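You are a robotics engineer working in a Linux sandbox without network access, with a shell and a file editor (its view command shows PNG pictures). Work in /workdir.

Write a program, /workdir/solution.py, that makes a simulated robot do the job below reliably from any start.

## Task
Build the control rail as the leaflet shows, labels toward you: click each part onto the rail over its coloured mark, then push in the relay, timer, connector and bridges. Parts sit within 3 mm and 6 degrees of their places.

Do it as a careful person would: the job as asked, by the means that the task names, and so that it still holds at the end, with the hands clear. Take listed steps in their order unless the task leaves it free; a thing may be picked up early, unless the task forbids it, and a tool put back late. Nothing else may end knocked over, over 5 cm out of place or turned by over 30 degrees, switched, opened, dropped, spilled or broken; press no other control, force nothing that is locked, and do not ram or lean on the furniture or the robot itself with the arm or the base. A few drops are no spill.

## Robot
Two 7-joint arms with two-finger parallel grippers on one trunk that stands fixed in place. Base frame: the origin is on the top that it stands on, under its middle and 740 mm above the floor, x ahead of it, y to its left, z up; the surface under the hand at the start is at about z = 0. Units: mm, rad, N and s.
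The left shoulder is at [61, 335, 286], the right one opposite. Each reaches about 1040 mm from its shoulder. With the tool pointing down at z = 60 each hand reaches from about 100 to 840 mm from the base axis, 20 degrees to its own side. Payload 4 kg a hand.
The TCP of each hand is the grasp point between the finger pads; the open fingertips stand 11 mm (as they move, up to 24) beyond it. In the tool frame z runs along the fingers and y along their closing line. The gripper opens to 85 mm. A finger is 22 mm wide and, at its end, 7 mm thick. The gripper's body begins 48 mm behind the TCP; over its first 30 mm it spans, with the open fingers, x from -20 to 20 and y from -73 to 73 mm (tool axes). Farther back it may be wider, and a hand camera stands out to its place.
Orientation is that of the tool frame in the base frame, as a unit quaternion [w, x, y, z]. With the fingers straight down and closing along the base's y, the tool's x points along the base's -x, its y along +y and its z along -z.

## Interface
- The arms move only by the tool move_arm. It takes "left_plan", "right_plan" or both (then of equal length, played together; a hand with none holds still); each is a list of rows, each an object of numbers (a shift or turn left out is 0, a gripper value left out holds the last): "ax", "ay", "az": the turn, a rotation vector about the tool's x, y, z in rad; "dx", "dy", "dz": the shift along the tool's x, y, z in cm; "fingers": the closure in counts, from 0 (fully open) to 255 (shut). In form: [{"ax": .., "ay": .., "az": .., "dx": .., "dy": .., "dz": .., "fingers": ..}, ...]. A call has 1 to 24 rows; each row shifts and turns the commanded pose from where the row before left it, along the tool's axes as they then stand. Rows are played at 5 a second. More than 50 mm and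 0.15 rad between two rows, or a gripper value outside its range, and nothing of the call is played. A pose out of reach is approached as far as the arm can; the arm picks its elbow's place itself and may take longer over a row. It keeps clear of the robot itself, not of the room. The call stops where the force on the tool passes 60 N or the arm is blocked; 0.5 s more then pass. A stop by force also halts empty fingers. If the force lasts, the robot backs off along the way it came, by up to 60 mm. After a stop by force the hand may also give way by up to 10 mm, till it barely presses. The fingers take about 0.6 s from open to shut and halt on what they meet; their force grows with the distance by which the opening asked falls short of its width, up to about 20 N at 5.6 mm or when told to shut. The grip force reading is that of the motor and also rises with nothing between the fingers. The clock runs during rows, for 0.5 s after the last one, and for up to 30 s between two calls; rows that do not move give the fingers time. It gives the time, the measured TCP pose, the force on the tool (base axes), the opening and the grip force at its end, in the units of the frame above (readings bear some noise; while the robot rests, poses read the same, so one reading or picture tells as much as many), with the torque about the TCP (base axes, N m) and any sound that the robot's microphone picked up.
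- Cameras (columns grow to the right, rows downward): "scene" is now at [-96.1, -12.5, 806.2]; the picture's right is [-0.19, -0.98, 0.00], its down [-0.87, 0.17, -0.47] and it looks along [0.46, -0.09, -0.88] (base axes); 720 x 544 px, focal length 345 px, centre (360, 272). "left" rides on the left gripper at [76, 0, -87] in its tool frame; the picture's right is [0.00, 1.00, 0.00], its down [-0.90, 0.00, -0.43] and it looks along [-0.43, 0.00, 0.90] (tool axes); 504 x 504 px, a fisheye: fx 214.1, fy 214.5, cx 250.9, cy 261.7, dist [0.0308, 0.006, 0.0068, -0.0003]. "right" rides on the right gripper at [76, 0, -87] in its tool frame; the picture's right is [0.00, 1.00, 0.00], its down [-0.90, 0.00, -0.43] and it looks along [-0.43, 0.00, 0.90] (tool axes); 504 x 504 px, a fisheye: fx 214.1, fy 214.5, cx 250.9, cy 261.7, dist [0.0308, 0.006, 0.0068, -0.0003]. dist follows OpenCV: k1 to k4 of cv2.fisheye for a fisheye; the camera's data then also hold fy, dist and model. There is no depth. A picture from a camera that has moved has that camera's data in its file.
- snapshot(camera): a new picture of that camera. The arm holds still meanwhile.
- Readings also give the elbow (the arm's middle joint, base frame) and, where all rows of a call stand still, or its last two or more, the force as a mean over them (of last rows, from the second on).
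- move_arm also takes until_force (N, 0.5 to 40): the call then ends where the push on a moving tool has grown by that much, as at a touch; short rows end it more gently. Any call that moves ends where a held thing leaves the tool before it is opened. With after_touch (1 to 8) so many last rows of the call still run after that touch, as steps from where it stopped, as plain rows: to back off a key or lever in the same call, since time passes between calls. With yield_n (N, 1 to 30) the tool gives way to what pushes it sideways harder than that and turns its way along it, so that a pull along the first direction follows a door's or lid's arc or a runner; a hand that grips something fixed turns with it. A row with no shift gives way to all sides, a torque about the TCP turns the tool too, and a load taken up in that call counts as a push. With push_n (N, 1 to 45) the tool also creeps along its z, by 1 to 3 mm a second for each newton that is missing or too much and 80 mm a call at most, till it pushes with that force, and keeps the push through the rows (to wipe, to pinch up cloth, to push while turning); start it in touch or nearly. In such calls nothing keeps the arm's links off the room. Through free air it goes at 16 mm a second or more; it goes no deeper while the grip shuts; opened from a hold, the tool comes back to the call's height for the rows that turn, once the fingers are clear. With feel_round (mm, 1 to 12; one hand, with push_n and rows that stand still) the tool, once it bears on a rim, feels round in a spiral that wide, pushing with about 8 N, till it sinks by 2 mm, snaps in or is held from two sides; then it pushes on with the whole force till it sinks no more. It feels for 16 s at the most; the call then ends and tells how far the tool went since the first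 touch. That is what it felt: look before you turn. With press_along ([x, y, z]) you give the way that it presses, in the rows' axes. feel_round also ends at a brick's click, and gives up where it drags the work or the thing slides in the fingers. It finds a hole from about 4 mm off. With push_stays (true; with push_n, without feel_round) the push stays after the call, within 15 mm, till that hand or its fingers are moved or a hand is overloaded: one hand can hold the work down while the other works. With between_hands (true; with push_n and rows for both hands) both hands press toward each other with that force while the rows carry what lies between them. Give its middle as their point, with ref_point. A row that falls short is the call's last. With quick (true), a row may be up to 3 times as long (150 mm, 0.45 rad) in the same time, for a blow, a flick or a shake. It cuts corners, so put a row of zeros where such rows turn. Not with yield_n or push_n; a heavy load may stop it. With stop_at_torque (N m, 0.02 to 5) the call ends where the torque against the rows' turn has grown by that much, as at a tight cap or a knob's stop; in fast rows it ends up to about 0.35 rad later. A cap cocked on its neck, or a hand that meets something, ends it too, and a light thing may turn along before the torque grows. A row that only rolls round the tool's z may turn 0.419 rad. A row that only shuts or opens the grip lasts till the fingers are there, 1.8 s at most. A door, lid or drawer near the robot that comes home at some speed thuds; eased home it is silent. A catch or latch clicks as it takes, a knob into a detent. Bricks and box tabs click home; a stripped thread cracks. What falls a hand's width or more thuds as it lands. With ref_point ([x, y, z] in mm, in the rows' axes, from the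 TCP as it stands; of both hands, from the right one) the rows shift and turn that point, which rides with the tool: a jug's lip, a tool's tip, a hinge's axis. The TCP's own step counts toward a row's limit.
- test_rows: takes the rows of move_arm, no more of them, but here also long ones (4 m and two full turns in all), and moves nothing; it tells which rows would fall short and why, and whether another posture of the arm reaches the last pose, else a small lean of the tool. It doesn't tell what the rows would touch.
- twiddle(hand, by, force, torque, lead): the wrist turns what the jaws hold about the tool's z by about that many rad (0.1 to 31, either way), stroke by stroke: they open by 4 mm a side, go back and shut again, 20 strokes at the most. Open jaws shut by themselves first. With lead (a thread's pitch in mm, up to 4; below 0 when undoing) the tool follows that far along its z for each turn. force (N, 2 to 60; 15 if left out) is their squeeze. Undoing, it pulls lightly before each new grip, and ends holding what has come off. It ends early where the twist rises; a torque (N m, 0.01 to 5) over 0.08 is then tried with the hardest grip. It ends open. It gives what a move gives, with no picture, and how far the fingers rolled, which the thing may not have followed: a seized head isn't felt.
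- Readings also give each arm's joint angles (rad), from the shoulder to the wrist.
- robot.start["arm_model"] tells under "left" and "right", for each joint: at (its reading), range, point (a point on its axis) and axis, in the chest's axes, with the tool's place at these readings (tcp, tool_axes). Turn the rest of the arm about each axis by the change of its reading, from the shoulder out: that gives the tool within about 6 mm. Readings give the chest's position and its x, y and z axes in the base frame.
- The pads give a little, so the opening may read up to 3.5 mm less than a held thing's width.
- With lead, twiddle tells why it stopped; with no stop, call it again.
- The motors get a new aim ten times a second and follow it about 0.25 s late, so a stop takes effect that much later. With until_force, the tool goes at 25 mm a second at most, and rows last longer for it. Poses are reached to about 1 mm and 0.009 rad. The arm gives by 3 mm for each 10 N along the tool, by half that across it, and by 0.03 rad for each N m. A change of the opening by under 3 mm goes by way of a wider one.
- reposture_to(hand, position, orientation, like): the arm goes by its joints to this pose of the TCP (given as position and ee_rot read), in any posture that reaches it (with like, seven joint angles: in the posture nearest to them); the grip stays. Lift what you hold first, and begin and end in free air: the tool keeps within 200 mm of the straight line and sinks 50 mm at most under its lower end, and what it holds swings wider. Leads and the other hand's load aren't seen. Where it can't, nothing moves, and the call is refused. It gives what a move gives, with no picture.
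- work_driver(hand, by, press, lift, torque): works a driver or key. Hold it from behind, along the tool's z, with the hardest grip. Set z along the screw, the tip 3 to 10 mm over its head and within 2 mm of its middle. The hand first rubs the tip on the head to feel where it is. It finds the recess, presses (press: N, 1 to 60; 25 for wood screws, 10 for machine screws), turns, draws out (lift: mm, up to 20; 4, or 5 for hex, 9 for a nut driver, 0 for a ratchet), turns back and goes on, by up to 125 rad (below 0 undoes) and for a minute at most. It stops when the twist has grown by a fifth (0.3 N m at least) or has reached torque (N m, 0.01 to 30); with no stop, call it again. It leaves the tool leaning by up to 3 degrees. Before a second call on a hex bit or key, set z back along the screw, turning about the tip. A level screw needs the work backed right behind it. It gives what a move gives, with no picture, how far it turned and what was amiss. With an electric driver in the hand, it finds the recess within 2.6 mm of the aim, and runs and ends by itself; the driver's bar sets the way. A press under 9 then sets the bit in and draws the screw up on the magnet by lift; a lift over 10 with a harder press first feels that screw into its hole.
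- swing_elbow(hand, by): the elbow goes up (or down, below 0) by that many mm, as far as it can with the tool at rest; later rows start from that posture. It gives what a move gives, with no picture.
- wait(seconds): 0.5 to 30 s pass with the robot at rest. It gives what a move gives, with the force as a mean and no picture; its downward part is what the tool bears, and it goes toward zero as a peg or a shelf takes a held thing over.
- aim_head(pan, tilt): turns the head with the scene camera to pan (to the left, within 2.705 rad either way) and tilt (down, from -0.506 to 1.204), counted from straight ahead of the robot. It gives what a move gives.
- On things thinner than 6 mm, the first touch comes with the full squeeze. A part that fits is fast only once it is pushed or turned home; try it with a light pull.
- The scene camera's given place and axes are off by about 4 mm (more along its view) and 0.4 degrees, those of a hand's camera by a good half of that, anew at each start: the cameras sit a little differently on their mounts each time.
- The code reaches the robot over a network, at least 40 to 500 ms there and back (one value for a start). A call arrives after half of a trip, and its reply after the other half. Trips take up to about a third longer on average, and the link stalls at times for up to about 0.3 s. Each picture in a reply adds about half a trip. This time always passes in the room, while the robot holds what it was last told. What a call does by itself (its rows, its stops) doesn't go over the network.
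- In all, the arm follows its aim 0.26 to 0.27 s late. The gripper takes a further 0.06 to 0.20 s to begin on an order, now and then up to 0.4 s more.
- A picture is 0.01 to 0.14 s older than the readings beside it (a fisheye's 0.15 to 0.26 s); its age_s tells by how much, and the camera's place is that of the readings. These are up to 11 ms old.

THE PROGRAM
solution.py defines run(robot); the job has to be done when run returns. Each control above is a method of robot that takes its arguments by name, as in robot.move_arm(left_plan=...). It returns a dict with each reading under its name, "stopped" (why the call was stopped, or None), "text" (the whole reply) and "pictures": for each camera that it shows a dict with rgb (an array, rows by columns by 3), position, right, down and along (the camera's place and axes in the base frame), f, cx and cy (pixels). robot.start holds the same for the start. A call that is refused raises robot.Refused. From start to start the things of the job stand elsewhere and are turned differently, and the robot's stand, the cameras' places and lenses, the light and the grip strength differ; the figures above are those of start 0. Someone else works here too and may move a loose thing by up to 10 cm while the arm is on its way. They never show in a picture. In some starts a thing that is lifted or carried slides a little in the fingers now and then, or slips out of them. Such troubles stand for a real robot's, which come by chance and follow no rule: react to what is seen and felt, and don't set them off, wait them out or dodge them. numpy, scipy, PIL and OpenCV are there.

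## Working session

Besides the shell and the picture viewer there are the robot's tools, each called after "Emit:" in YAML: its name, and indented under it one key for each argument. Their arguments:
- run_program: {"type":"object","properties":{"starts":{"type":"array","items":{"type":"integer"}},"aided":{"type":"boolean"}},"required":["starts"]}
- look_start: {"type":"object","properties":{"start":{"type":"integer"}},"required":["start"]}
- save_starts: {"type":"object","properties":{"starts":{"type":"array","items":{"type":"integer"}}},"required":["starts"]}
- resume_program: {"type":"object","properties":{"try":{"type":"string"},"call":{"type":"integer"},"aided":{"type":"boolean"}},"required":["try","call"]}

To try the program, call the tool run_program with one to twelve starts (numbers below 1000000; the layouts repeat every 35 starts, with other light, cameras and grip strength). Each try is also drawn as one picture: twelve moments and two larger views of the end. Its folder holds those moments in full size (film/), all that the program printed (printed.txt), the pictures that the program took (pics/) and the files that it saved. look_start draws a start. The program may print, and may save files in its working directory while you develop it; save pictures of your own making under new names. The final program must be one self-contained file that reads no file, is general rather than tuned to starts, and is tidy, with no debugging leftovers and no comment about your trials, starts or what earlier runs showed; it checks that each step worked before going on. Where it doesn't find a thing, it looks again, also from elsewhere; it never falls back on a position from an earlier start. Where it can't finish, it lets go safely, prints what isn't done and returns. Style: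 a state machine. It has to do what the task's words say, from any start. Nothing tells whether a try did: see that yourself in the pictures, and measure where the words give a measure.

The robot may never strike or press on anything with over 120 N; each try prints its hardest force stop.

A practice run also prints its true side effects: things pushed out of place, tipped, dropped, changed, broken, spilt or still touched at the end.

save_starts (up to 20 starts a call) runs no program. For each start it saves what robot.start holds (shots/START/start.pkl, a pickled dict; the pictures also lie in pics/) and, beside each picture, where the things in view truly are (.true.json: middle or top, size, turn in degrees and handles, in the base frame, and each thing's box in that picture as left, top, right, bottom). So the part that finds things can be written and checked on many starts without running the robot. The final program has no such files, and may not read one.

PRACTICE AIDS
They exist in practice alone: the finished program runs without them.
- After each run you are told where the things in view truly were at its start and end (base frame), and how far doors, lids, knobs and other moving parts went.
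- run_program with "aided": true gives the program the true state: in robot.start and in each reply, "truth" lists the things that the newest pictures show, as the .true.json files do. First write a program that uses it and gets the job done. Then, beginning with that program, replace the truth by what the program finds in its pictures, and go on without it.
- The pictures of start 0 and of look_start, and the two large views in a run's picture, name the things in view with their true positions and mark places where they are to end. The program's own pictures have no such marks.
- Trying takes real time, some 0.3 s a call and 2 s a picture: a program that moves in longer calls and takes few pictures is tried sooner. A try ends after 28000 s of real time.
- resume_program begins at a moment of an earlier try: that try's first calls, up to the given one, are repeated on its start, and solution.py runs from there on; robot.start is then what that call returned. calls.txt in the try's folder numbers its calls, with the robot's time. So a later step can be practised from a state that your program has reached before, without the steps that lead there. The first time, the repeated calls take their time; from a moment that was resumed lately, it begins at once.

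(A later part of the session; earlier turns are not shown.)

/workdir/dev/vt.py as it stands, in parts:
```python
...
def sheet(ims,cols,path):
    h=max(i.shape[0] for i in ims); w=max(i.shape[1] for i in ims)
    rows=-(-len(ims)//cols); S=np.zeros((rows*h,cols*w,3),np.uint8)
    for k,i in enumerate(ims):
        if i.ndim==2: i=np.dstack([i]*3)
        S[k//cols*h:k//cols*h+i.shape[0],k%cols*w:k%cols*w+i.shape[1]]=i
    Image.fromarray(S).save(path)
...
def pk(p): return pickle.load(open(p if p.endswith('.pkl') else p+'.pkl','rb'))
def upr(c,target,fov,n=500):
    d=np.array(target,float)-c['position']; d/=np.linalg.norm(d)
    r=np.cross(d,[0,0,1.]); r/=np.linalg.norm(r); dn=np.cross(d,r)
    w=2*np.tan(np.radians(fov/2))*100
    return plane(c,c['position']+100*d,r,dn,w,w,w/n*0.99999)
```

```bash
cd /workdir; ls; ls runs; ls runs/008_start0 runs/008_start70; ls -la runs/008_start*/printed.txt; cat dev/base1.py
```

```text
dev
pics
runs
shots
solution.py
start0
tab.py
v
003_start2
004_start0
005_start0
006_start0
007_start0
007_start35
008_start0
008_start140
008_start175
008_start35
008_start70
runs/008_start0:
bridge_0.pkl
bridge_1.pkl
bridge_2.pkl
brk_0.pkl
brk_1.pkl
calls.txt
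conn_0.pkl
conn_1.pkl
film
film.png
green_0.pkl
green_1.pkl
mast_0.pkl
mast_1.pkl
pics
printed.txt
slot_0.pkl
slot_1.pkl
solution.py
stop_0.pkl
stop_1.pkl
stop_2.pkl
teal_0.pkl
teal_1.pkl
teal_2.pkl
timer_0.pkl
timer_1.pkl
timer_2.pkl

runs/008_start70:
br_held0.pkl
br_held1.pkl
br_over.pkl
calls.txt
film
film.png
ho_0.pkl
ho_0r.pkl
ho_1.pkl
ho_2.pkl
ho_2r.pkl
ho_3.pkl
ho_3r.pkl
ins_0.pkl
ins_1.pkl
ins_2.pkl
ins_3.pkl
pics
printed.txt
solution.py
-rw-r--r-- 1 agent agent 12211 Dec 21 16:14 runs/008_start0/printed.txt
-rw-r--r-- 1 agent agent  8824 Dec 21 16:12 runs/008_start140/printed.txt
-rw-r--r-- 1 agent agent  8974 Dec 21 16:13 runs/008_start175/printed.txt
-rw-r--r-- 1 agent agent  8820 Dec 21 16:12 runs/008_start35/printed.txt
-rw-r--r-- 1 agent agent 11088 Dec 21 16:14 runs/008_start70/printed.txt
import math, pickle, time
import numpy as np
from scipy.spatial.transform import Rotation as Rot
np.set_printoptions(precision=2,suppress=True,linewidth=160)
def pose(p=(0,0,0),R=np.eye(3)):
    T=np.eye(4); T[:3,:3]=R; T[:3,3]=p; return T
def Rz(a): return Rot.from_euler('z',a,degrees=True).as_matrix()
def Ry(a): return Rot.from_euler('y',a,degrees=True).as_matrix()
def Rx(a): return Rot.from_euler('x',a,degrees=True).as_matrix()
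DOWN=np.diag([-1.,1.,-1.])
def down(p,yaw=0,pitch=0,roll=0): return pose(p,Rz(yaw)@Ry(-pitch)@Rx(roll)@DOWN)
inv=np.linalg.inv
def tipz(gap): return 11+math.sqrt(57.3**2-(gap/2-5.3)**2)-43.7
def counts(gap): return int(np.clip((85.2-gap)/0.334,0,255))
def wrap(a): return (a+np.pi)%(2*np.pi)-np.pi
def note(r):
    keep=[l for l in r['text'].split('\n') if not any(l.startswith(k) for k in('time','left_','right_','chest','head','left joints','right joints'))]
    return ' | '.join(keep)
def zyz(M):
    b=np.arccos(np.clip(M[...,2,2],-1,1)); return np.arctan2(M[...,1,2],M[...,0,2]),b,np.arctan2(M[...,2,1],-M[...,2,0])
class Arm:
    def __init__(s,bot,h):
        s.b=bot;s.h=h; s.side=1 if h=='left' else -1
        s.S=np.array([60,330*s.side,285.7]); s.lim=np.array(bot.r.start['arm_model'][h]['range'])
        s.sg=np.array([-1,1,1,1,1,1,1]) if h=='left' else np.array([1,1,-1,1,-1,1,-1])
        s.cmd=s.T
    def __getitem__(s,k): return s.b.last[s.h+'_'+k]
    @property
    def T(s):
        q=s['ee_rot']; return pose(s['position'],Rot.from_quat([q[1],q[2],q[3],q[0]]).as_matrix())
    @property
    def q(s): return np.array(s['joint angles'])
    def postures(s,T):
        W=T[:3,3]-309.5*T[:3,2]; d=W-s.S; L=np.linalg.norm(d); d=d/L
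        if not 250<L<725: return []
        a=(420.8**2-314.4**2+L*L)/(2*L); r=math.sqrt(420.8**2-a*a)
        u=np.array([0,0,1.])-d*d[2]; u/=np.linalg.norm(u); v=np.cross(d,u); out=[]
        for psi in np.radians(np.arange(-70,71,5)):
            E=s.S+a*d+r*(u*math.cos(psi)+v*math.sin(psi)); z=(E-s.S)/420.8; f=(W-E)/314.4
            y=np.cross(z,f); q4=math.atan2(np.linalg.norm(y),z@f); y/=np.linalg.norm(y)
            U=np.stack([np.cross(y,z),y,z],1); F=np.stack([np.cross(y,f),y,f],1)
            A=np.array(zyz(U)); B=np.array(zyz(F.T@T[:3,:3]@np.diag([-1.,-1,1])))
            for fa in(0,1):
                for fb in(0,1):
                    aa=A*[1,-1,1]+[np.pi,0,np.pi] if fa else A; bb=B*[1,-1,1]+[np.pi,0,np.pi] if fb else B
                    q=wrap(np.r_[aa,q4,bb]*s.sg)
                    m=min((q-s.lim[:,0]).min(),(s.lim[:,1]-q).min())
                    if m>0.08: out.append((abs(psi)+2*fa+2*fb+3*max(0,.4-m)+max(0,-E[1]-520)/30,q,E))
        return sorted(out,key=lambda o:o[0])
    def jump(s,T):
        P=s.postures(T); q=Rot.from_matrix(T[:3,:3]).as_quat(); t0=s.b.last['time']
        if not P: print('no posture',T[:3,3]); return False
        try: s.b.last=r=s.b.r.reposture_to(hand=s.h,position=[float(x) for x in T[:3,3]],orientation=[float(q[i]) for i in(3,0,1,2)],like=[float(x) for x in P[0][1]])
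        except s.b.r.Refused as e: print('refused',T[:3,3],e); return False
        s.cmd=T.copy(); s.report('jump',T,t0); print('    like',P[0][1],'got',s.q,'E',P[0][2],s['elbow'])
        if r['stopped']: s.cmd=s.T
        return True
    def report(s,w,T,t0):
        M=s.T; print(w,s.h,T[:3,3],'err',M[:3,3]-T[:3,3],np.degrees(Rot.from_matrix(M[:3,:3]@T[:3,:3].T).as_rotvec()),'dt %.1f'%(s.b.last['time']-t0),'F',s['force'],'M',s['torque'],'gap',s['finger_gap'],note(s.b.last))
    def rows(s,A,B,step=48,fingers=None):
        rv=Rot.from_matrix(A[:3,:3].T@B[:3,:3]).as_rotvec(); d=B[:3,3]-A[:3,3]
        n=max(1,math.ceil(np.linalg.norm(d)/step),math.ceil(np.linalg.norm(rv)/0.145)); R=A[:3,:3]; out=[]
        for i in range(n):
            row=dict(zip(('dx','dy','dz','ax','ay','az'),map(float,np.r_[R.T@d/n/10,rv/n])))
            if fingers is not None: row['fingers']=fingers
            out.append(row); R=R@Rot.from_rotvec(rv/n).as_matrix()
        return out
    def go(s,T,step=48,fingers=None,still=0,**k):
        rows=s.rows(s.cmd,T,step,fingers)+[{}]*still; t0=s.b.last['time']
        for i in range(0,len(rows),24):
            s.b.last=r=s.b.r.move_arm(**{s.h+'_plan':rows[i:i+24]},**k)
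            if r['stopped']: break
        s.report('go',T,t0)
        if r['stopped'] and 'line' in r['stopped']:
            d=T[:3,3]-s.cmd[:3,3]; d/=np.linalg.norm(d); s.cmd=pose(s.cmd[:3,3]+d*(d@(s.T[:3,3]-s.cmd[:3,3])),T[:3,:3])
        elif r['stopped'] or 'measured one' in r['text']: s.cmd=s.T
        else: s.cmd=T.copy()
        return r
    def by(s,d,**k): return s.go(pose(d)@s.cmd,**k)
    def test(s,T):
        rv=Rot.from_matrix(s.cmd[:3,:3].T@T[:3,:3]).as_rotvec(); d=s.cmd[:3,:3].T@(T[:3,3]-s.cmd[:3,3])/10
        r=s.b.r.test_rows(**{s.h+'_plan':[dict(zip(('dx','dy','dz','ax','ay','az'),map(float,np.r_[d,rv])))]}); print('test',{k:v for k,v in r.items() if k not in('truth',)}); return r
    def grip(s,gap):
        t0=s.b.last['time']; s.b.last=r=s.b.r.move_arm(**{s.h+'_plan':[{'fingers':counts(gap)}]}); print('grip',gap,s['finger_gap'],s['grip_force'],'F',s['force'],'dt %.1f'%(r['time']-t0),note(r)); return r
    def servo(s,T,steps=(8,4,2,0),d=(0,0,1)):
        bias=np.eye(4)
        for h in steps:
            G=pose(np.array(d)*h)@T; s.go(G@bias); bias=inv(s.T)@s.cmd
    def shot(s,name):
        r=s.b.r.snapshot(camera=s.h); c=dict(r['pictures'][s.h]); T=s.T; c['tcp'],c['R']=T[:3,3],T[:3,:3]; c['gap']=s['finger_gap']; c['truth']=r.get('truth'); c['hand']=s.h; c['q']=s.q
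        c['other']=(s.b.L if s.h=='right' else s.b.R).T
        pickle.dump(c,open(name+'.pkl','wb')); return c
class Bot:
    def __init__(s,robot):
        s.r=robot; s.last=robot.start; s.L=Arm(s,'left'); s.R=Arm(s,'right')
def lookpose(target,dist,az,el,above=25):
    d=Rz(az)@np.array([math.cos(math.radians(el)),0,-math.sin(math.radians(el))])
    T=down([0,0,0],az,90-el+above-25.6)
    T[:3,3]=np.array(target,float)-dist*d-T[:3,:3]@np.array([76,0,-87.]); return T
```

```bash
cd /workdir; cat dev/vt.py; cat dev/ex5.py
```

```text
import json,numpy as np,cv2,glob,os
from PIL import Image
def load(path):
    path=path.replace('.png','').replace('.json','')
    c=json.load(open(path+'.json'))
    c={k:(np.array(v,float) if isinstance(v,list) else v) for k,v in c.items()}
    c['rgb']=np.array(Image.open(path+'.png').convert('RGB')); return c
def proj(c,P):
    d=np.asarray(P,float)-c['position']
    x,y,z=d@c['right'],d@c['down'],d@c['along']
    if c.get('model')=='fisheye':
        r=np.hypot(x,y)+1e-9; th=np.arctan2(r,z); k=c['dist']; t2=th*th
        s=th*(1+t2*(k[0]+t2*(k[1]+t2*(k[2]+t2*k[3]))))/r
        return np.stack([c['f']*x*s+c['cx'],c['fy']*y*s+c['cy']],-1)
    return np.stack([c['f']*x/z+c['cx'],c['f']*y/z+c['cy']],-1)
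def ray(c,uv):
    uv=np.asarray(uv,float)
    x=(uv[...,0]-c['cx'])/c['f']; y=(uv[...,1]-c['cy'])/c.get('fy',c['f'])
    if c.get('model')=='fisheye':
        td=np.hypot(x,y)+1e-9; th=td.copy(); k=c['dist']
        for _ in range(10):
            t2=th*th; th=td/(1+t2*(k[0]+t2*(k[1]+t2*(k[2]+t2*k[3]))))
        x,y,z=x/td*np.sin(th),y/td*np.sin(th),np.cos(th)
    else: z=np.ones_like(x)
    d=x[...,None]*c['right']+y[...,None]*c['down']+z[...,None]*c['along']
    return d/np.linalg.norm(d,axis=-1,keepdims=True)
def onz(c,uv,z=0):
    d=ray(c,uv); return c['position']+d*((z-c['position'][2])/d[...,2])[...,None]
def plane(c,o,u,v,w,h,res):
    a,b=np.meshgrid((np.arange(int(w/res))+.5)*res-w/2,(np.arange(int(h/res))+.5)*res-h/2)
    P=np.array(o,float)+a[...,None]*np.array(u,float)+b[...,None]*np.array(v,float)
    m=proj(c,P).astype(np.float32)
    return cv2.remap(c['rgb'],m[...,0],m[...,1],cv2.INTER_CUBIC)
def top(c,x,y,z,w,h,res): return plane(c,[x,y,z],[0,-1,0],[-1,0,0],w,h,res)
def persp(c,target,fov,n=700):
    d=np.array(target,float)-c['position']; d/=np.linalg.norm(d)
    r=-c['right']; r=r-d*(r@d); r/=np.linalg.norm(r); dn=np.cross(d,r)
    w=2*np.tan(np.radians(fov/2))*100
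    return plane(c,c['position']+100*d,r,dn,w,w,w/n*0.99999)
def sheet(ims,cols,path):
    h=max(i.shape[0] for i in ims); w=max(i.shape[1] for i in ims)
    rows=-(-len(ims)//cols); S=np.zeros((rows*h,cols*w,3),np.uint8)
    for k,i in enumerate(ims):
        if i.ndim==2: i=np.dstack([i]*3)
        S[k//cols*h:k//cols*h+i.shape[0],k%cols*w:k%cols*w+i.shape[1]]=i
    Image.fromarray(S).save(path)
def gain(im,g=1.5): return np.clip(im.astype(float)*g,0,255).astype(np.uint8)
import pickle
def pk(p): return pickle.load(open(p if p.endswith('.pkl') else p+'.pkl','rb'))
def upr(c,target,fov,n=500):
    d=np.array(target,float)-c['position']; d/=np.linalg.norm(d)
    r=np.cross(d,[0,0,1.]); r/=np.linalg.norm(r); dn=np.cross(d,r)
    w=2*np.tan(np.radians(fov/2))*100
    return plane(c,c['position']+100*d,r,dn,w,w,w/n*0.99999)
import os
def servo(A,T,d=(0,0,1),h0=8,tol=.35):
    bias=np.eye(4); hs=[h0+6,h0+3,h0]+[h0]*4
    for i,h in enumerate(hs):
        G=pose(np.array(d)*h)@T; A.go(G@bias,still=1); bias=inv(A.T)@A.cmd
        e=(A.T-G)[:3,3]; e-=np.array(d)*(e@np.array(d))
        if i>=2 and np.linalg.norm(e)<tol: break
def pick(A,x,y,yaw,top,w,off=0,depth=14):
    T=down([x,y,top-depth+tipz(w)],yaw)@pose([off,0,0])
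    A.jump(pose([0,0,110])@T); A.go(pose([0,0,20])@T,fingers=counts(w+16)); A.servo(T,(8,0)); A.grip(0); G=inv(A.T)@pose([x,y,0],Rz(yaw)); A.by([0,0,110]); return G
def push(A,n=7,d=2):
    for i in range(n):
        r=A.by([0,0,-d],still=2)
        if 'heard' in r['text']: break
def put(A,G,u):
    T=pose([310,-75-u,13.5],Rz(90))@inv(G)
    A.jump(pose([0,0,90])@T); servo(A,T)
    if 'heard' not in A.by([0,0,-12],step=2,until_force=6)['text']: push(A)
    A.grip(50); A.by([0,0,100])
def expA(b):
    L,R=b.L,b.R
    def orbit(A,name,c,azs,el=40,dist=95):
        for k,az in enumerate(azs):
            T=lookpose(c,dist,az,el,22)
            if k==0: A.jump(pose([0,0,90])@T)
            else: A.by([0,0,50]); A.go(pose([0,0,50])@T)
            A.go(T); A.shot('%s_%d'%(name,k))
        A.by([0,0,130])
    L.jump(down([350,400,300],60))
    orbit(R,'timer',[492,-385,20],[20,60,100]); orbit(R,'teal',[435,-514,20],[-30,-70,-110],45,110); orbit(R,'brk',[210,-528,35],[-110,-150],40,110)
    R.jump(down([420,-400,400],-60))
    orbit(L,'conn',[170,-240,15],[-110,-150],45,110)
    orbit(L,'bridge',[204,44,5],[-100,-150,170],50,95)
    orbit(L,'slot',[235,215,15],[170,130],60,100)
    orbit(L,'green',[166,227,23],[170,220],40,110)
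    orbit(L,'stop',[549,191,20],[-10,-40,-80],35,100)
    for k,az in enumerate((180,215)):
        L.jump(lookpose([0,0,120],330,az,20,15)); L.shot('mast_%d'%k)
def expB(b):
    R=b.R; r=b.r
    R.jump(down([310,-60,150],90))
    for d in ([0,0,-50],[30,0,0],[0,-40,0],[0,0,40]):
        R.by(d)
        for i in range(3): b.last=r.wait(seconds=0.5); R.report('   wait',R.cmd,0)
    for d in ([0,0,-50],[30,0,0],[0,40,0],[0,0,50]): R.by(d,still=2)
    print('small z');  R.by([0,0,-20])
    for i in range(10): R.by([0,0,-2])
    print('small y')
    for i in range(8): R.by([0,.5,0])
    for i in range(8): R.by([0,-.5,0])
    print('dither')
    for i in range(4):
        R.by([10,10,0]); rows=[]
        for a in (.4,-.7,.5,-.3,.14,-.04): rows.append(dict(dx=a,dy=a*(1 if i%2 else -1),dz=a))
        b.last=r.move_arm(right_plan=rows); R.report('   dith',R.cmd,0)
    print('roll'); t=b.last['time']
    b.last=r.move_arm(right_plan=[{'az':-.41}]*8); print(b.last['time']-t,R.q,note(b.last)); R.cmd=R.cmd@pose(R=Rz(-math.degrees(.41*8)))
    R.report('roll',R.cmd,t)
    for p,yaw in (([450,-500,170],-100),([210,-528,170],-140),([450,-300,170],-100),([420,100,170],-60),([150,0,170],-20),([310,-60,170],90)):
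        R.go(down(p,yaw)); print('   q',R.q,R['elbow'])
def expC(b):
    L,R=b.L,b.R
    L.jump(down([350,400,300],-60))
    put(R,pick(R,418,0,57,46,36,5),3.2); put(R,pick(R,410,74,136,46,36,5),15.6)
    P=pose([204,44,4.5],Rz(40)@Rx(90))
    T=down(P[:3,3]+P[:3,2]*-5.5,-50); T[2,3]=tipz(23)+1
    T2=down(T[:3,3],-50)
    R.jump(pose([0,0,100])@T); R.go(pose([0,0,20])@T,fingers=counts(36)); R.shot('br_over'); servo(R,T,h0=0); R.grip(0); G=inv(R.T)@P; R.shot('br_held0'); R.by([0,0,120]); R.shot('br_held1')
    R.jump(down([350,-17,230],90,45)); P=R.T@G; print(P)
    T=P@down([0,0,13.5-7+tipz(9)],0); z=P[:3,2]
    if T[0,0]<0: T=T@pose(R=Rz(180))
    L.jump(pose(z*70)@T); L.go(pose(z*30)@T,fingers=counts(22)); L.shot('ho_0'); R.shot('ho_0r'); L.test(T)
    servo(L,T,z,10); L.shot('ho_1'); servo(L,T,z,0); L.shot('ho_2'); R.shot('ho_2r'); L.grip(0); H=inv(L.T)@R.T@G; R.grip(40); L.by(z*50); L.shot('ho_3'); R.shot('ho_3r')
    R.jump(down([420,-400,300],60))
    T=pose([310,-75-9.4,13.5+46+1.5],Rz(90))@inv(H)
    L.jump(pose([0,0,80])@T); servo(L,T,h0=15); L.shot('ins_0')
    L.by([0,0,-20],step=2,until_force=4); L.shot('ins_1'); push(L,10); L.shot('ins_2'); L.by([0,0,4]); L.grip(30); L.by([0,0,40]); L.shot('ins_3')
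def run(robot):
    {0:expA,35:expB,140:expB,175:expB,70:expC}[int(os.getcwd().split('start')[-1])](Bot(robot))
```

```bash
cd /workdir; cut -c1-200 runs/008_start35/printed.txt | head -75; echo; cut -c1-170 runs/008_start175/printed.txt | head -24
```

```text
jump right [310. -60. 150.] err [-0.1  0.6  0. ] [0.08 0.08 0.  ] dt 4.3 F [-1.1, 0.3, 0.4] M [-0.01, 0.01, 0.0] gap 85.2 
    like [ 0.82  0.35  0.    2.    0.    0.79 -2.39] got [ 0.84  0.35  0.03  2.   -0.02  0.79 -2.37] E [ 158.3  -223.83  680.84] [162.1, -224.1, 680.7]
go right [310. -60. 100.] err [-0.3  1.7 -0.3] [ 0.16  0.16 -0.16] dt 1.0 F [-0.2, 0.0, -0.5] M [0.01, -0.01, 0.01] gap 85.2 
   wait right [310. -60. 100.] err [-0.3  1.5  0.2] [ 0.08  0.08 -0.16] dt 6.4 F [0.3, 0.6, 0.7] M [0.0, 0.01, -0.01] gap 85.2 
   wait right [310. -60. 100.] err [-0.3  1.5  0.2] [ 0.08  0.08 -0.16] dt 7.4 F [0.4, 0.0, -0.1] M [-0.02, -0.01, 0.01] gap 85.2 
   wait right [310. -60. 100.] err [-0.3  1.5  0.2] [ 0.08  0.08 -0.16] dt 8.5 F [0.7, -0.2, -0.9] M [0.04, -0.01, 0.0] gap 85.2 
go right [340. -60. 100.] err [ 0.3  0.3 -0.7] [ 0.24  0.24 -0.16] dt 0.8 F [-0.7, 1.0, -1.1] M [-0.02, 0.03, 0.04] gap 85.2 
   wait right [340. -60. 100.] err [ 0.1  0.3 -0.7] [ 0.08  0.08 -0.16] dt 10.4 F [0.6, 0.6, 1.0] M [-0.03, -0.01, 0.0] gap 85.2 
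   wait right [340. -60. 100.] err [ 0.1  0.3 -0.7] [ 0.08  0.08 -0.16] dt 11.5 F [0.1, -0.5, -0.1] M [0.03, 0.02, 0.01] gap 85.2 
   wait right [340. -60. 100.] err [ 0.1  0.3 -0.7] [ 0.08  0.08 -0.16] dt 12.6 F [-0.7, 0.9, 0.5] M [-0.02, -0.03, 0.0] gap 85.2 
go right [ 340. -100.  100.] err [-0.8 -0.5  0.2] [0.24 0.08 0.  ] dt 0.8 F [1.0, -0.4, 0.7] M [0.02, 0.01, -0.02] gap 85.2 
   wait right [ 340. -100.  100.] err [-0.7  0.   0.3] [0.08 0.08 0.  ] dt 14.5 F [-0.2, 0.5, -0.2] M [0.01, -0.02, 0.0] gap 85.2 
   wait right [ 340. -100.  100.] err [-0.7  0.   0.4] [0.08 0.08 0.  ] dt 15.8 F [0.0, 0.0, -0.1] M [0.01, 0.01, -0.02] gap 85.2 
   wait right [ 340. -100.  100.] err [-0.7  0.   0.4] [0.08 0.08 0.  ] dt 16.8 F [0.7, -0.5, -1.4] M [-0.01, -0.01, -0.01] gap 85.2 
go right [ 340. -100.  140.] err [-1.6 -1.5 -0.8] [ 0.16 -0.    0.  ] dt 1.0 F [-0.1, 0.2, 0.2] M [0.0, -0.02, 0.01] gap 85.2 
   wait right [ 340. -100.  140.] err [-1.6 -1.7 -1.3] [ 0.08  0.08 -0.08] dt 18.9 F [-0.3, 0.3, 0.4] M [0.02, -0.02, -0.05] gap 85.2 
   wait right [ 340. -100.  140.] err [-1.5 -1.7 -1.2] [ 0.08  0.08 -0.08] dt 20.0 F [-0.4, 0.0, -0.6] M [-0.01, 0.0, 0.01] gap 85.2 
   wait right [ 340. -100.  140.] err [-1.5 -1.7 -1.2] [ 0.08  0.08 -0.08] dt 21.0 F [1.0, 0.3, -0.7] M [-0.02, 0.01, 0.0] gap 85.2 
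go right [ 340. -100.   90.] err [-3.7  0.   0.4] [ 0.08  0.08 -0.08] dt 1.4 F [0.5, -0.3, 0.0] M [0.02, -0.02, -0.02] gap 85.2 
go right [ 370. -100.   90.] err [-2.4  1.  -0.7] [ 0.08  0.08 -0.08] dt 1.3 F [-0.3, -0.1, 0.1] M [0.0, 0.0, 0.01] gap 85.2 
go right [370. -60.  90.] err [-1.4 -0.8 -0.5] [0.08 0.08 0.  ] dt 1.2 F [-0.2, -0.6, -0.6] M [0.02, 0.0, -0.01] gap 85.2 
go right [370. -60. 140.] err [-2.9 -0.2  0.7] [ 0.24  0.08 -0.08] dt 1.4 F [-0.3, 0.7, -0.8] M [0.0, 0.0, 0.0] gap 85.2 
small z
go right [370. -60. 120.] err [-1.2  0.   0. ] [ 0.08  0.24 -0.08] dt 0.8 F [-0.4, 0.4, 0.3] M [-0.04, -0.03, 0.02] gap 85.2 
go right [370. -60. 118.] err [-0.9  0.2  0.5] [ 0.08  0.08 -0.08] dt 0.8 F [0.1, -0.2, 0.1] M [0.01, 0.0, 0.04] gap 85.2 
go right [370. -60. 116.] err [-0.6  0.6 -0.1] [ 0.08  0.08 -0.08] dt 0.8 F [-0.2, 0.5, -0.7] M [0.02, -0.03, -0.01] gap 85.2 
go right [370. -60. 114.] err [-0.2  0.2  0.5] [ 0.08  0.08 -0.08] dt 0.8 F [-0.2, 0.5, 0.0] M [0.02, 0.02, -0.01] gap 85.2 
go right [370. -60. 112.] err [-0.2  0.  -0.3] [ 0.08  0.08 -0.08] dt 0.8 F [0.6, -0.1, 0.0] M [0.02, -0.02, 0.01] gap 85.2 
go right [370. -60. 110.] err [-0.4  0.1  0.5] [ 0.08  0.08 -0.08] dt 0.8 F [0.2, 0.2, 0.7] M [0.0, -0.02, 0.01] gap 85.2 
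go right [370. -60. 108.] err [-0.1  0.6  0. ] [ 0.08  0.08 -0.08] dt 0.8 F [-0.8, -0.7, 0.0] M [0.01, 0.0, 0.0] gap 85.2 
go right [370. -60. 106.] err [-0.6  0.5  0.8] [ 0.08  0.08 -0.08] dt 0.8 F [-0.1, -0.2, -0.9] M [0.04, 0.01, 0.04] gap 85.2 
go right [370. -60. 104.] err [-0.5  0.   0.4] [ 0.08  0.08 -0.08] dt 0.8 F [0.3, 0.1, 0.8] M [0.0, 0.0, 0.02] gap 85.2 
go right [370. -60. 102.] err [-0.4  0.6 -0.3] [ 0.08  0.08 -0.08] dt 0.8 F [0.0, -0.6, -0.5] M [-0.01, -0.02, 0.03] gap 85.2 
go right [370. -60. 100.] err [-0.5 -0.4 -0.3] [ 0.08  0.08 -0.08] dt 0.8 F [-1.3, 0.4, 0.5] M [-0.01, 0.0, -0.01] gap 85.2 
small y
go right [370.  -59.5 100. ] err [-0.5  0.2 -0.4] [ 0.08  0.08 -0.08] dt 0.9 F [1.1, 0.5, 0.1] M [0.0, -0.04, -0.02] gap 85.2 
go right [370. -59. 100.] err [-0.3  0.9 -0.6] [ 0.08  0.08 -0.08] dt 1.0 F [0.4, 0.6, 0.4] M [0.0, 0.06, 0.0] gap 85.2 
go right [370.  -58.5 100. ] err [-0.3  0.3 -0.7] [ 0.08  0.08 -0.08] dt 0.8 F [0.4, 0.0, 0.2] M [0.0, -0.02, 0.03] gap 85.2 
go right [370. -58. 100.] err [ 0.8 -0.5 -0.3] [ 0.08  0.08 -0.08] dt 0.8 F [0.5, 0.5, -0.1] M [-0.02, 0.04, -0.03] gap 85.2 
go right [370.  -57.5 100. ] err [ 0.8  0.  -0.6] [ 0.08  0.08 -0.08] dt 0.8 F [0.2, 0.5, 0.4] M [0.01, 0.02, -0.03] gap 85.2 
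go right [370. -57. 100.] err [-0.1 -0.3  0.6] [ 0.08  0.08 -0.08] dt 0.8 F [0.0, 0.0, -0.5] M [0.02, 0.0, -0.01] gap 85.2 
go right [370.  -56.5 100. ] err [-0.1  0.1  0.5] [ 0.08  0.08 -0.08] dt 0.8 F [-0.1, 0.4, -0.8] M [-0.02, 0.0, 0.02] gap 85.2 
go right [370. -56. 100.] err [-0.1 -0.4  0.5] [ 0.08  0.08 -0.08] dt 0.8 F [-0.2, 0.3, 0.7] M [-0.01, 0.0, 0.0] gap 85.2 
go right [370.  -56.5 100. ] err [-1.1  0.4  0.6] [ 0.08  0.08 -0.08] dt 0.8 F [-0.1, 0.1, -0.4] M [-0.01, 0.01, -0.02] gap 85.2 
go right [370. -57. 100.] err [-1.   0.8  0.6] [ 0.08  0.08 -0.08] dt 0.8 F [-0.9, 0.2, -0.2] M [-0.01, -0.01, 0.02] gap 85.2 
go right [370.  -57.5 100. ] err [-1.  -0.2 -0.7] [ 0.08  0.08 -0.08] dt 0.8 F [-0.1, -0.1, 0.0] M [-0.02, 0.02, 0.01] gap 85.2 
go right [370. -58. 100.] err [-1.   0.5  0.6] [ 0.24  0.08 -0.08] dt 0.8 F [-0.4, 0.7, 0.1] M [-0.02, -0.02, 0.0] gap 85.2 
go right [370.  -58.5 100. ] err [-0.9 -0.1 -0.8] [ 0.08  0.08 -0.08] dt 0.8 F [-0.7, -0.6, 0.1] M [0.02, -0.01, 0.02] gap 85.2 
go right [370. -59. 100.] err [-0.9  0.5 -0.6] [ 0.08  0.08 -0.08] dt 0.8 F [-0.5, 0.8, -0.7] M [0.0, 0.0, -0.01] gap 85.2 
go right [370.  -59.5 100. ] err [-0.4  0.  -0.7] [0.08 0.24 0.  ] dt 0.9 F [0.5, -0.4, -1.0] M [0.05, -0.04, 0.0] gap 85.2 
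go right [370. -60. 100.] err [-0.1  0.5 -0.3] [ 0.08  0.08 -0.08] dt 0.8 F [-0.1, -0.2, -0.4] M [0.0, 0.01, 0.02] gap 85.2 
dither
go right [380. -50. 100.] err [-0.2  0.7 -1.3] [ 0.08  0.08 -0.08] dt 0.8 F [0.3, 0.0, 0.5] M [-0.04, -0.01, 0.0] gap 85.2 
   dith right [380. -50. 100.] err [ 0.3 -0.3 -0.2] [ 0.08  0.08 -0.08] dt 50.9 F [0.6, 0.0, -0.3] M [-0.01, 0.01, 0.0] gap 85.2 
go right [390. -40. 100.] err [ 0.1  0.4 -0.3] [ 0.08  0.08 -0.08] dt 0.8 F [-0.2, 0.0, 0.0] M [-0.05, 0.02, -0.03] gap 85.2 
   dith right [390. -40. 100.] err [-0.1 -0.6  0.5] [ 0.08  0.08 -0.08] dt 53.5 F [0.3, 0.9, -0.1] M [-0.02, 0.0, -0.04] gap 85.2 
go right [400. -30. 100.] err [-0.2  0.2  0.7] [0.08 0.24 0.  ] dt 0.8 F [0.3, -0.5, -0.1] M [0.02, -0.02, 0.02] gap 85.2 
   dith right [400. -30. 100.] err [ 0.3 -0.3 -0.3] [ 0.08  0.08 -0.08] dt 56.1 F [-0.4, 0.9, -0.8] M [-0.01, -0.04, -0.02] gap 85.2 
go right [410. -20. 100.] err [ 0.  -0.5  0.6] [0.08 0.08 0.  ] dt 0.8 F [-0.3, 0.6, -0.6] M [0.01, 0.0, 0.0] gap 85.2 
   dith right [410. -20. 100.] err [ 0.3 -0.2  0.1] [ 0.08  0.08 -0.08] dt 58.7 F [-0.2, 0.8, 1.0] M [0.02, 0.01, 0.0] gap 85.2 
roll
3.299999999999997 [ 0.11  0.92 -1.08  1.7   0.9   1.1   0.24] 
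roll right [410. -20. 100.] err [ 1.4 -0.2 -0.9] [0.16 0.01 0.26] dt 3.3 F [-0.3, 0.2, -0.3] M [0.02, 0.0, -0.04] gap 85.2 
go right [ 450. -500.  170.] err [-0.6  0.5  4. ] [ 0.15 -0.18  0.18] dt 3.5 F [0.6, 0.3, -0.1] M [0.01, -0.04, 0.02] gap 85.2 
   q [-1.16  0.81 -1.3   1.76  0.83  1.24  1.04] [171.5, -611.3, 580.2]
go right [ 210. -528.  170.] err [2.  1.1 0.8] [ 0.04 -0.11  0.24] dt 1.8 F [0.0, 0.2, -0.3] M [0.03, 0.03, 0.0] gap 85.2 
   q [-2.08  0.52 -1.56  2.27  0.64  0.97  0.82] [-49.2, -502.4, 653.7]
go right [ 450. -300.  170.] err [ 1.8  0.5 -1.4] [-0.13  0.34 -0.14] dt 2.2 F [-0.9, -0.3, 0.4] M [0.0, 0.01, 0.02] gap 85.2 
   q [-0.69  0.7  -1.22  1.86  0.73  1.13  0.59] [260.4, -503.8, 611.2]
go right [420. 100. 170.] err [  10.  -122.3    3.9] [ -0.04   0.16 -12.43] dt 5.3 F [0.1, 0.2, -0.5] M [0.03, -0.01, -0.01] gap 85.2 right hand out of reach, approached as far as the arm can: row 7 (
   q [ 0.53  0.55 -0.25  1.58  0.15  1.03  1.06] [251.2, -223.6, 647.2]
go right [150.   0. 170.] err [ -9.6 -63.7   2.7] [  0.02   0.11 -12.41] dt 1.9 F [1.3, 0.3, -0.3] M [0.0, 0.04, 0.01] gap 85.2 
   q [ 0.74  0.17 -0.59  2.2   0.13  0.8   1.15] [114.7, -286.9, 698.1]
go right [310. -60. 170.] err [-22.3 -95.2   0.7] [  0.08  -0.24 -12.09] dt 3.7 F [0.8, -0.1, -0.1] M [0.0, -0.01, 0.03] gap 85.2 
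   q [-0.38  0.56 -1.44  2.17  0.68  1.    3.06] [258.1, -419.4, 645.9]

jump right [310. -60. 150.] err [ 0.4 -0.1  0.2] [-0.16  0.   -0.16] dt 15.0 F [-0.9, 0.6, 1.7] M [0.02, 0.0, -0.03] gap 85.1 
    like [ 0.82  0.35  0.    2.    0.    0.79 -2.39] got [ 0.81  0.35 -0.01  2.    0.01  0.79 -2.4 ] E [ 158.3  -223.83  680.84] [163.4, -229.2, 681.9]
go right [310. -60. 100.] err [ 0.4  0.5 -0.3] [-0.32  0.   -0.16] dt 1.3 F [0.1, 0.2, 0.1] M [0.02, 0.0, 0.02] gap 85.1 
   wait right [310. -60. 100.] err [ 0.5  0.3 -0.1] [-0.16  0.   -0.16] dt 17.6 F [-0.2, 0.1, -0.2] M [0.01, -0.03, -0.04] gap 85.1 
   wait right [310. -60. 100.] err [ 0.5  0.3 -0.2] [-0.16  0.   -0.16] dt 19.0 F [0.5, -0.2, 0.3] M [0.0, 0.02, 0.0] gap 85.1 
   wait right [310. -60. 100.] err [ 0.5  0.3 -0.2] [-0.16  0.   -0.16] dt 20.3 F [0.4, 0.8, 0.2] M [-0.02, 0.0, 0.0] gap 85.1 
go right [340. -60. 100.] err [0.5 1.3 0. ] [-0.24  0.08 -0.16] dt 1.1 F [-0.1, -0.5, 0.9] M [0.02, 0.02, -0.01] gap 85.1 
   wait right [340. -60. 100.] err [0.3 1.4 0. ] [-0.16  0.   -0.16] dt 22.7 F [0.2, 0.6, 0.1] M [0.02, 0.01, 0.01] gap 85.1 
   wait right [340. -60. 100.] err [ 0.3  1.3 -0.1] [-0.16  0.   -0.16] dt 24.1 F [0.5, 0.8, 0.0] M [-0.04, -0.02, 0.01] gap 85.1 
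   wait right [340. -60. 100.] err [ 0.3  1.3 -0.1] [-0.16  0.   -0.16] dt 25.4 F [0.1, -0.1, 0.2] M [0.0, 0.01, -0.02] gap 85.1 
go right [ 340. -100.  100.] err [-0.4  1.1 -0.5] [ 0.16 -0.   -0.16] dt 1.1 F [-0.7, -0.7, 0.2] M [0.06, -0.02, 0.0] gap 85.1 
   wait right [ 340. -100.  100.] err [-0.4  1.1 -0.5] [ 0.16 -0.   -0.16] dt 27.8 F [-1.1, 0.1, 0.0] M [0.04, 0.0, -0.02] gap 85.1 
   wait right [ 340. -100.  100.] err [-0.4  1.1 -0.5] [ 0.16 -0.   -0.16] dt 29.1 F [0.3, -0.1, 0.0] M [-0.02, 0.0, 0.01] gap 85.1 
   wait right [ 340. -100.  100.] err [-0.4  1.1 -0.5] [ 0.16 -0.   -0.16] dt 30.5 F [-0.1, 0.0, 0.1] M [0.02, 0.01, 0.03] gap 85.1 
go right [ 340. -100.  140.] err [0.3 1.3 0.8] [ 0.32 -0.16  0.  ] dt 1.1 F [0.6, 0.7, -0.5] M [-0.02, 0.05, 0.0] gap 85.1 
   wait right [ 340. -100.  140.] err [0.3 1.  0.1] [ 0.16 -0.   -0.16] dt 32.9 F [0.2, 0.1, 0.6] M [-0.01, -0.02, 0.02] gap 85.1 
   wait right [ 340. -100.  140.] err [0.3 1.  0.2] [ 0.16 -0.   -0.16] dt 34.3 F [0.4, 0.1, -0.2] M [-0.03, -0.01, 0.0] gap 85.1 
   wait right [ 340. -100.  140.] err [0.3 1.  0.2] [ 0.16 -0.   -0.16] dt 35.6 F [-0.9, -0.5, 0.8] M [0.0, 0.01, 0.03] gap 85.1 
go right [ 340. -100.   90.] err [ 0.4  0.4 -1. ] [ 0.16 -0.   -0.16] dt 1.7 F [-0.9, 0.1, -0.2] M [0.01, 0.02, -0.03] gap 85.1 
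go right [ 370. -100.   90.] err [ 0.2 -0.2  0.6] [ 0.16 -0.   -0.16] dt 1.4 F [-1.2, 0.4, 0.3] M [0.01, -0.03, 0.02] gap 85.1 
go right [370. -60.  90.] err [-0.6 -0.1  0.5] [ 0.16 -0.    0.  ] dt 1.5 F [-0.2, -0.5, -0.8] M [0.02, 0.02, -0.01] gap 85.1 
go right [370. -60. 140.] err [-1.5 -0.2 -1.2] [ 0.16 -0.   -0.16] dt 1.7 F [-0.1, -0.4, 0.6] M [-0.03, 0.02, -0.02] gap 85.1 
small z
go right [370. -60. 120.] err [-2.1 -0.6  0.7] [ 0.16 -0.   -0.16] dt 1.0 F [-0.1, 0.3, 1.0] M [0.03, -0.02, 0.05] gap 85.1 
```

```bash
cd /workdir/dev; cat > /tmp/a.py <<'E'
import sys; sys.path.insert(0,'/workdir/dev')
from vt import *
d='/workdir/runs/008_start0/'
ims=[]
for n,t,f in [('timer_0',[492,-385,20],45),('timer_1',[492,-385,20],45),('timer_2',[492,-385,20],45),('teal_0',[435,-514,20],50),('teal_1',[435,-514,20],50),('teal_2',[435,-514,20],50),('conn_0',[170,-240,12],35),('conn_1',[170,-240,12],35),('conn_0',[130,-265,20],40),('bridge_0',[204,44,5],35),('bridge_1',[204,44,5],35),('bridge_2',[204,44,5],35)]:
    ims.append(upr(pk(d+n),t,f,380))
sheet(ims,4,'/workdir/v/a.png')
E
python3 /tmp/a.py
```

```text
(no output)
```

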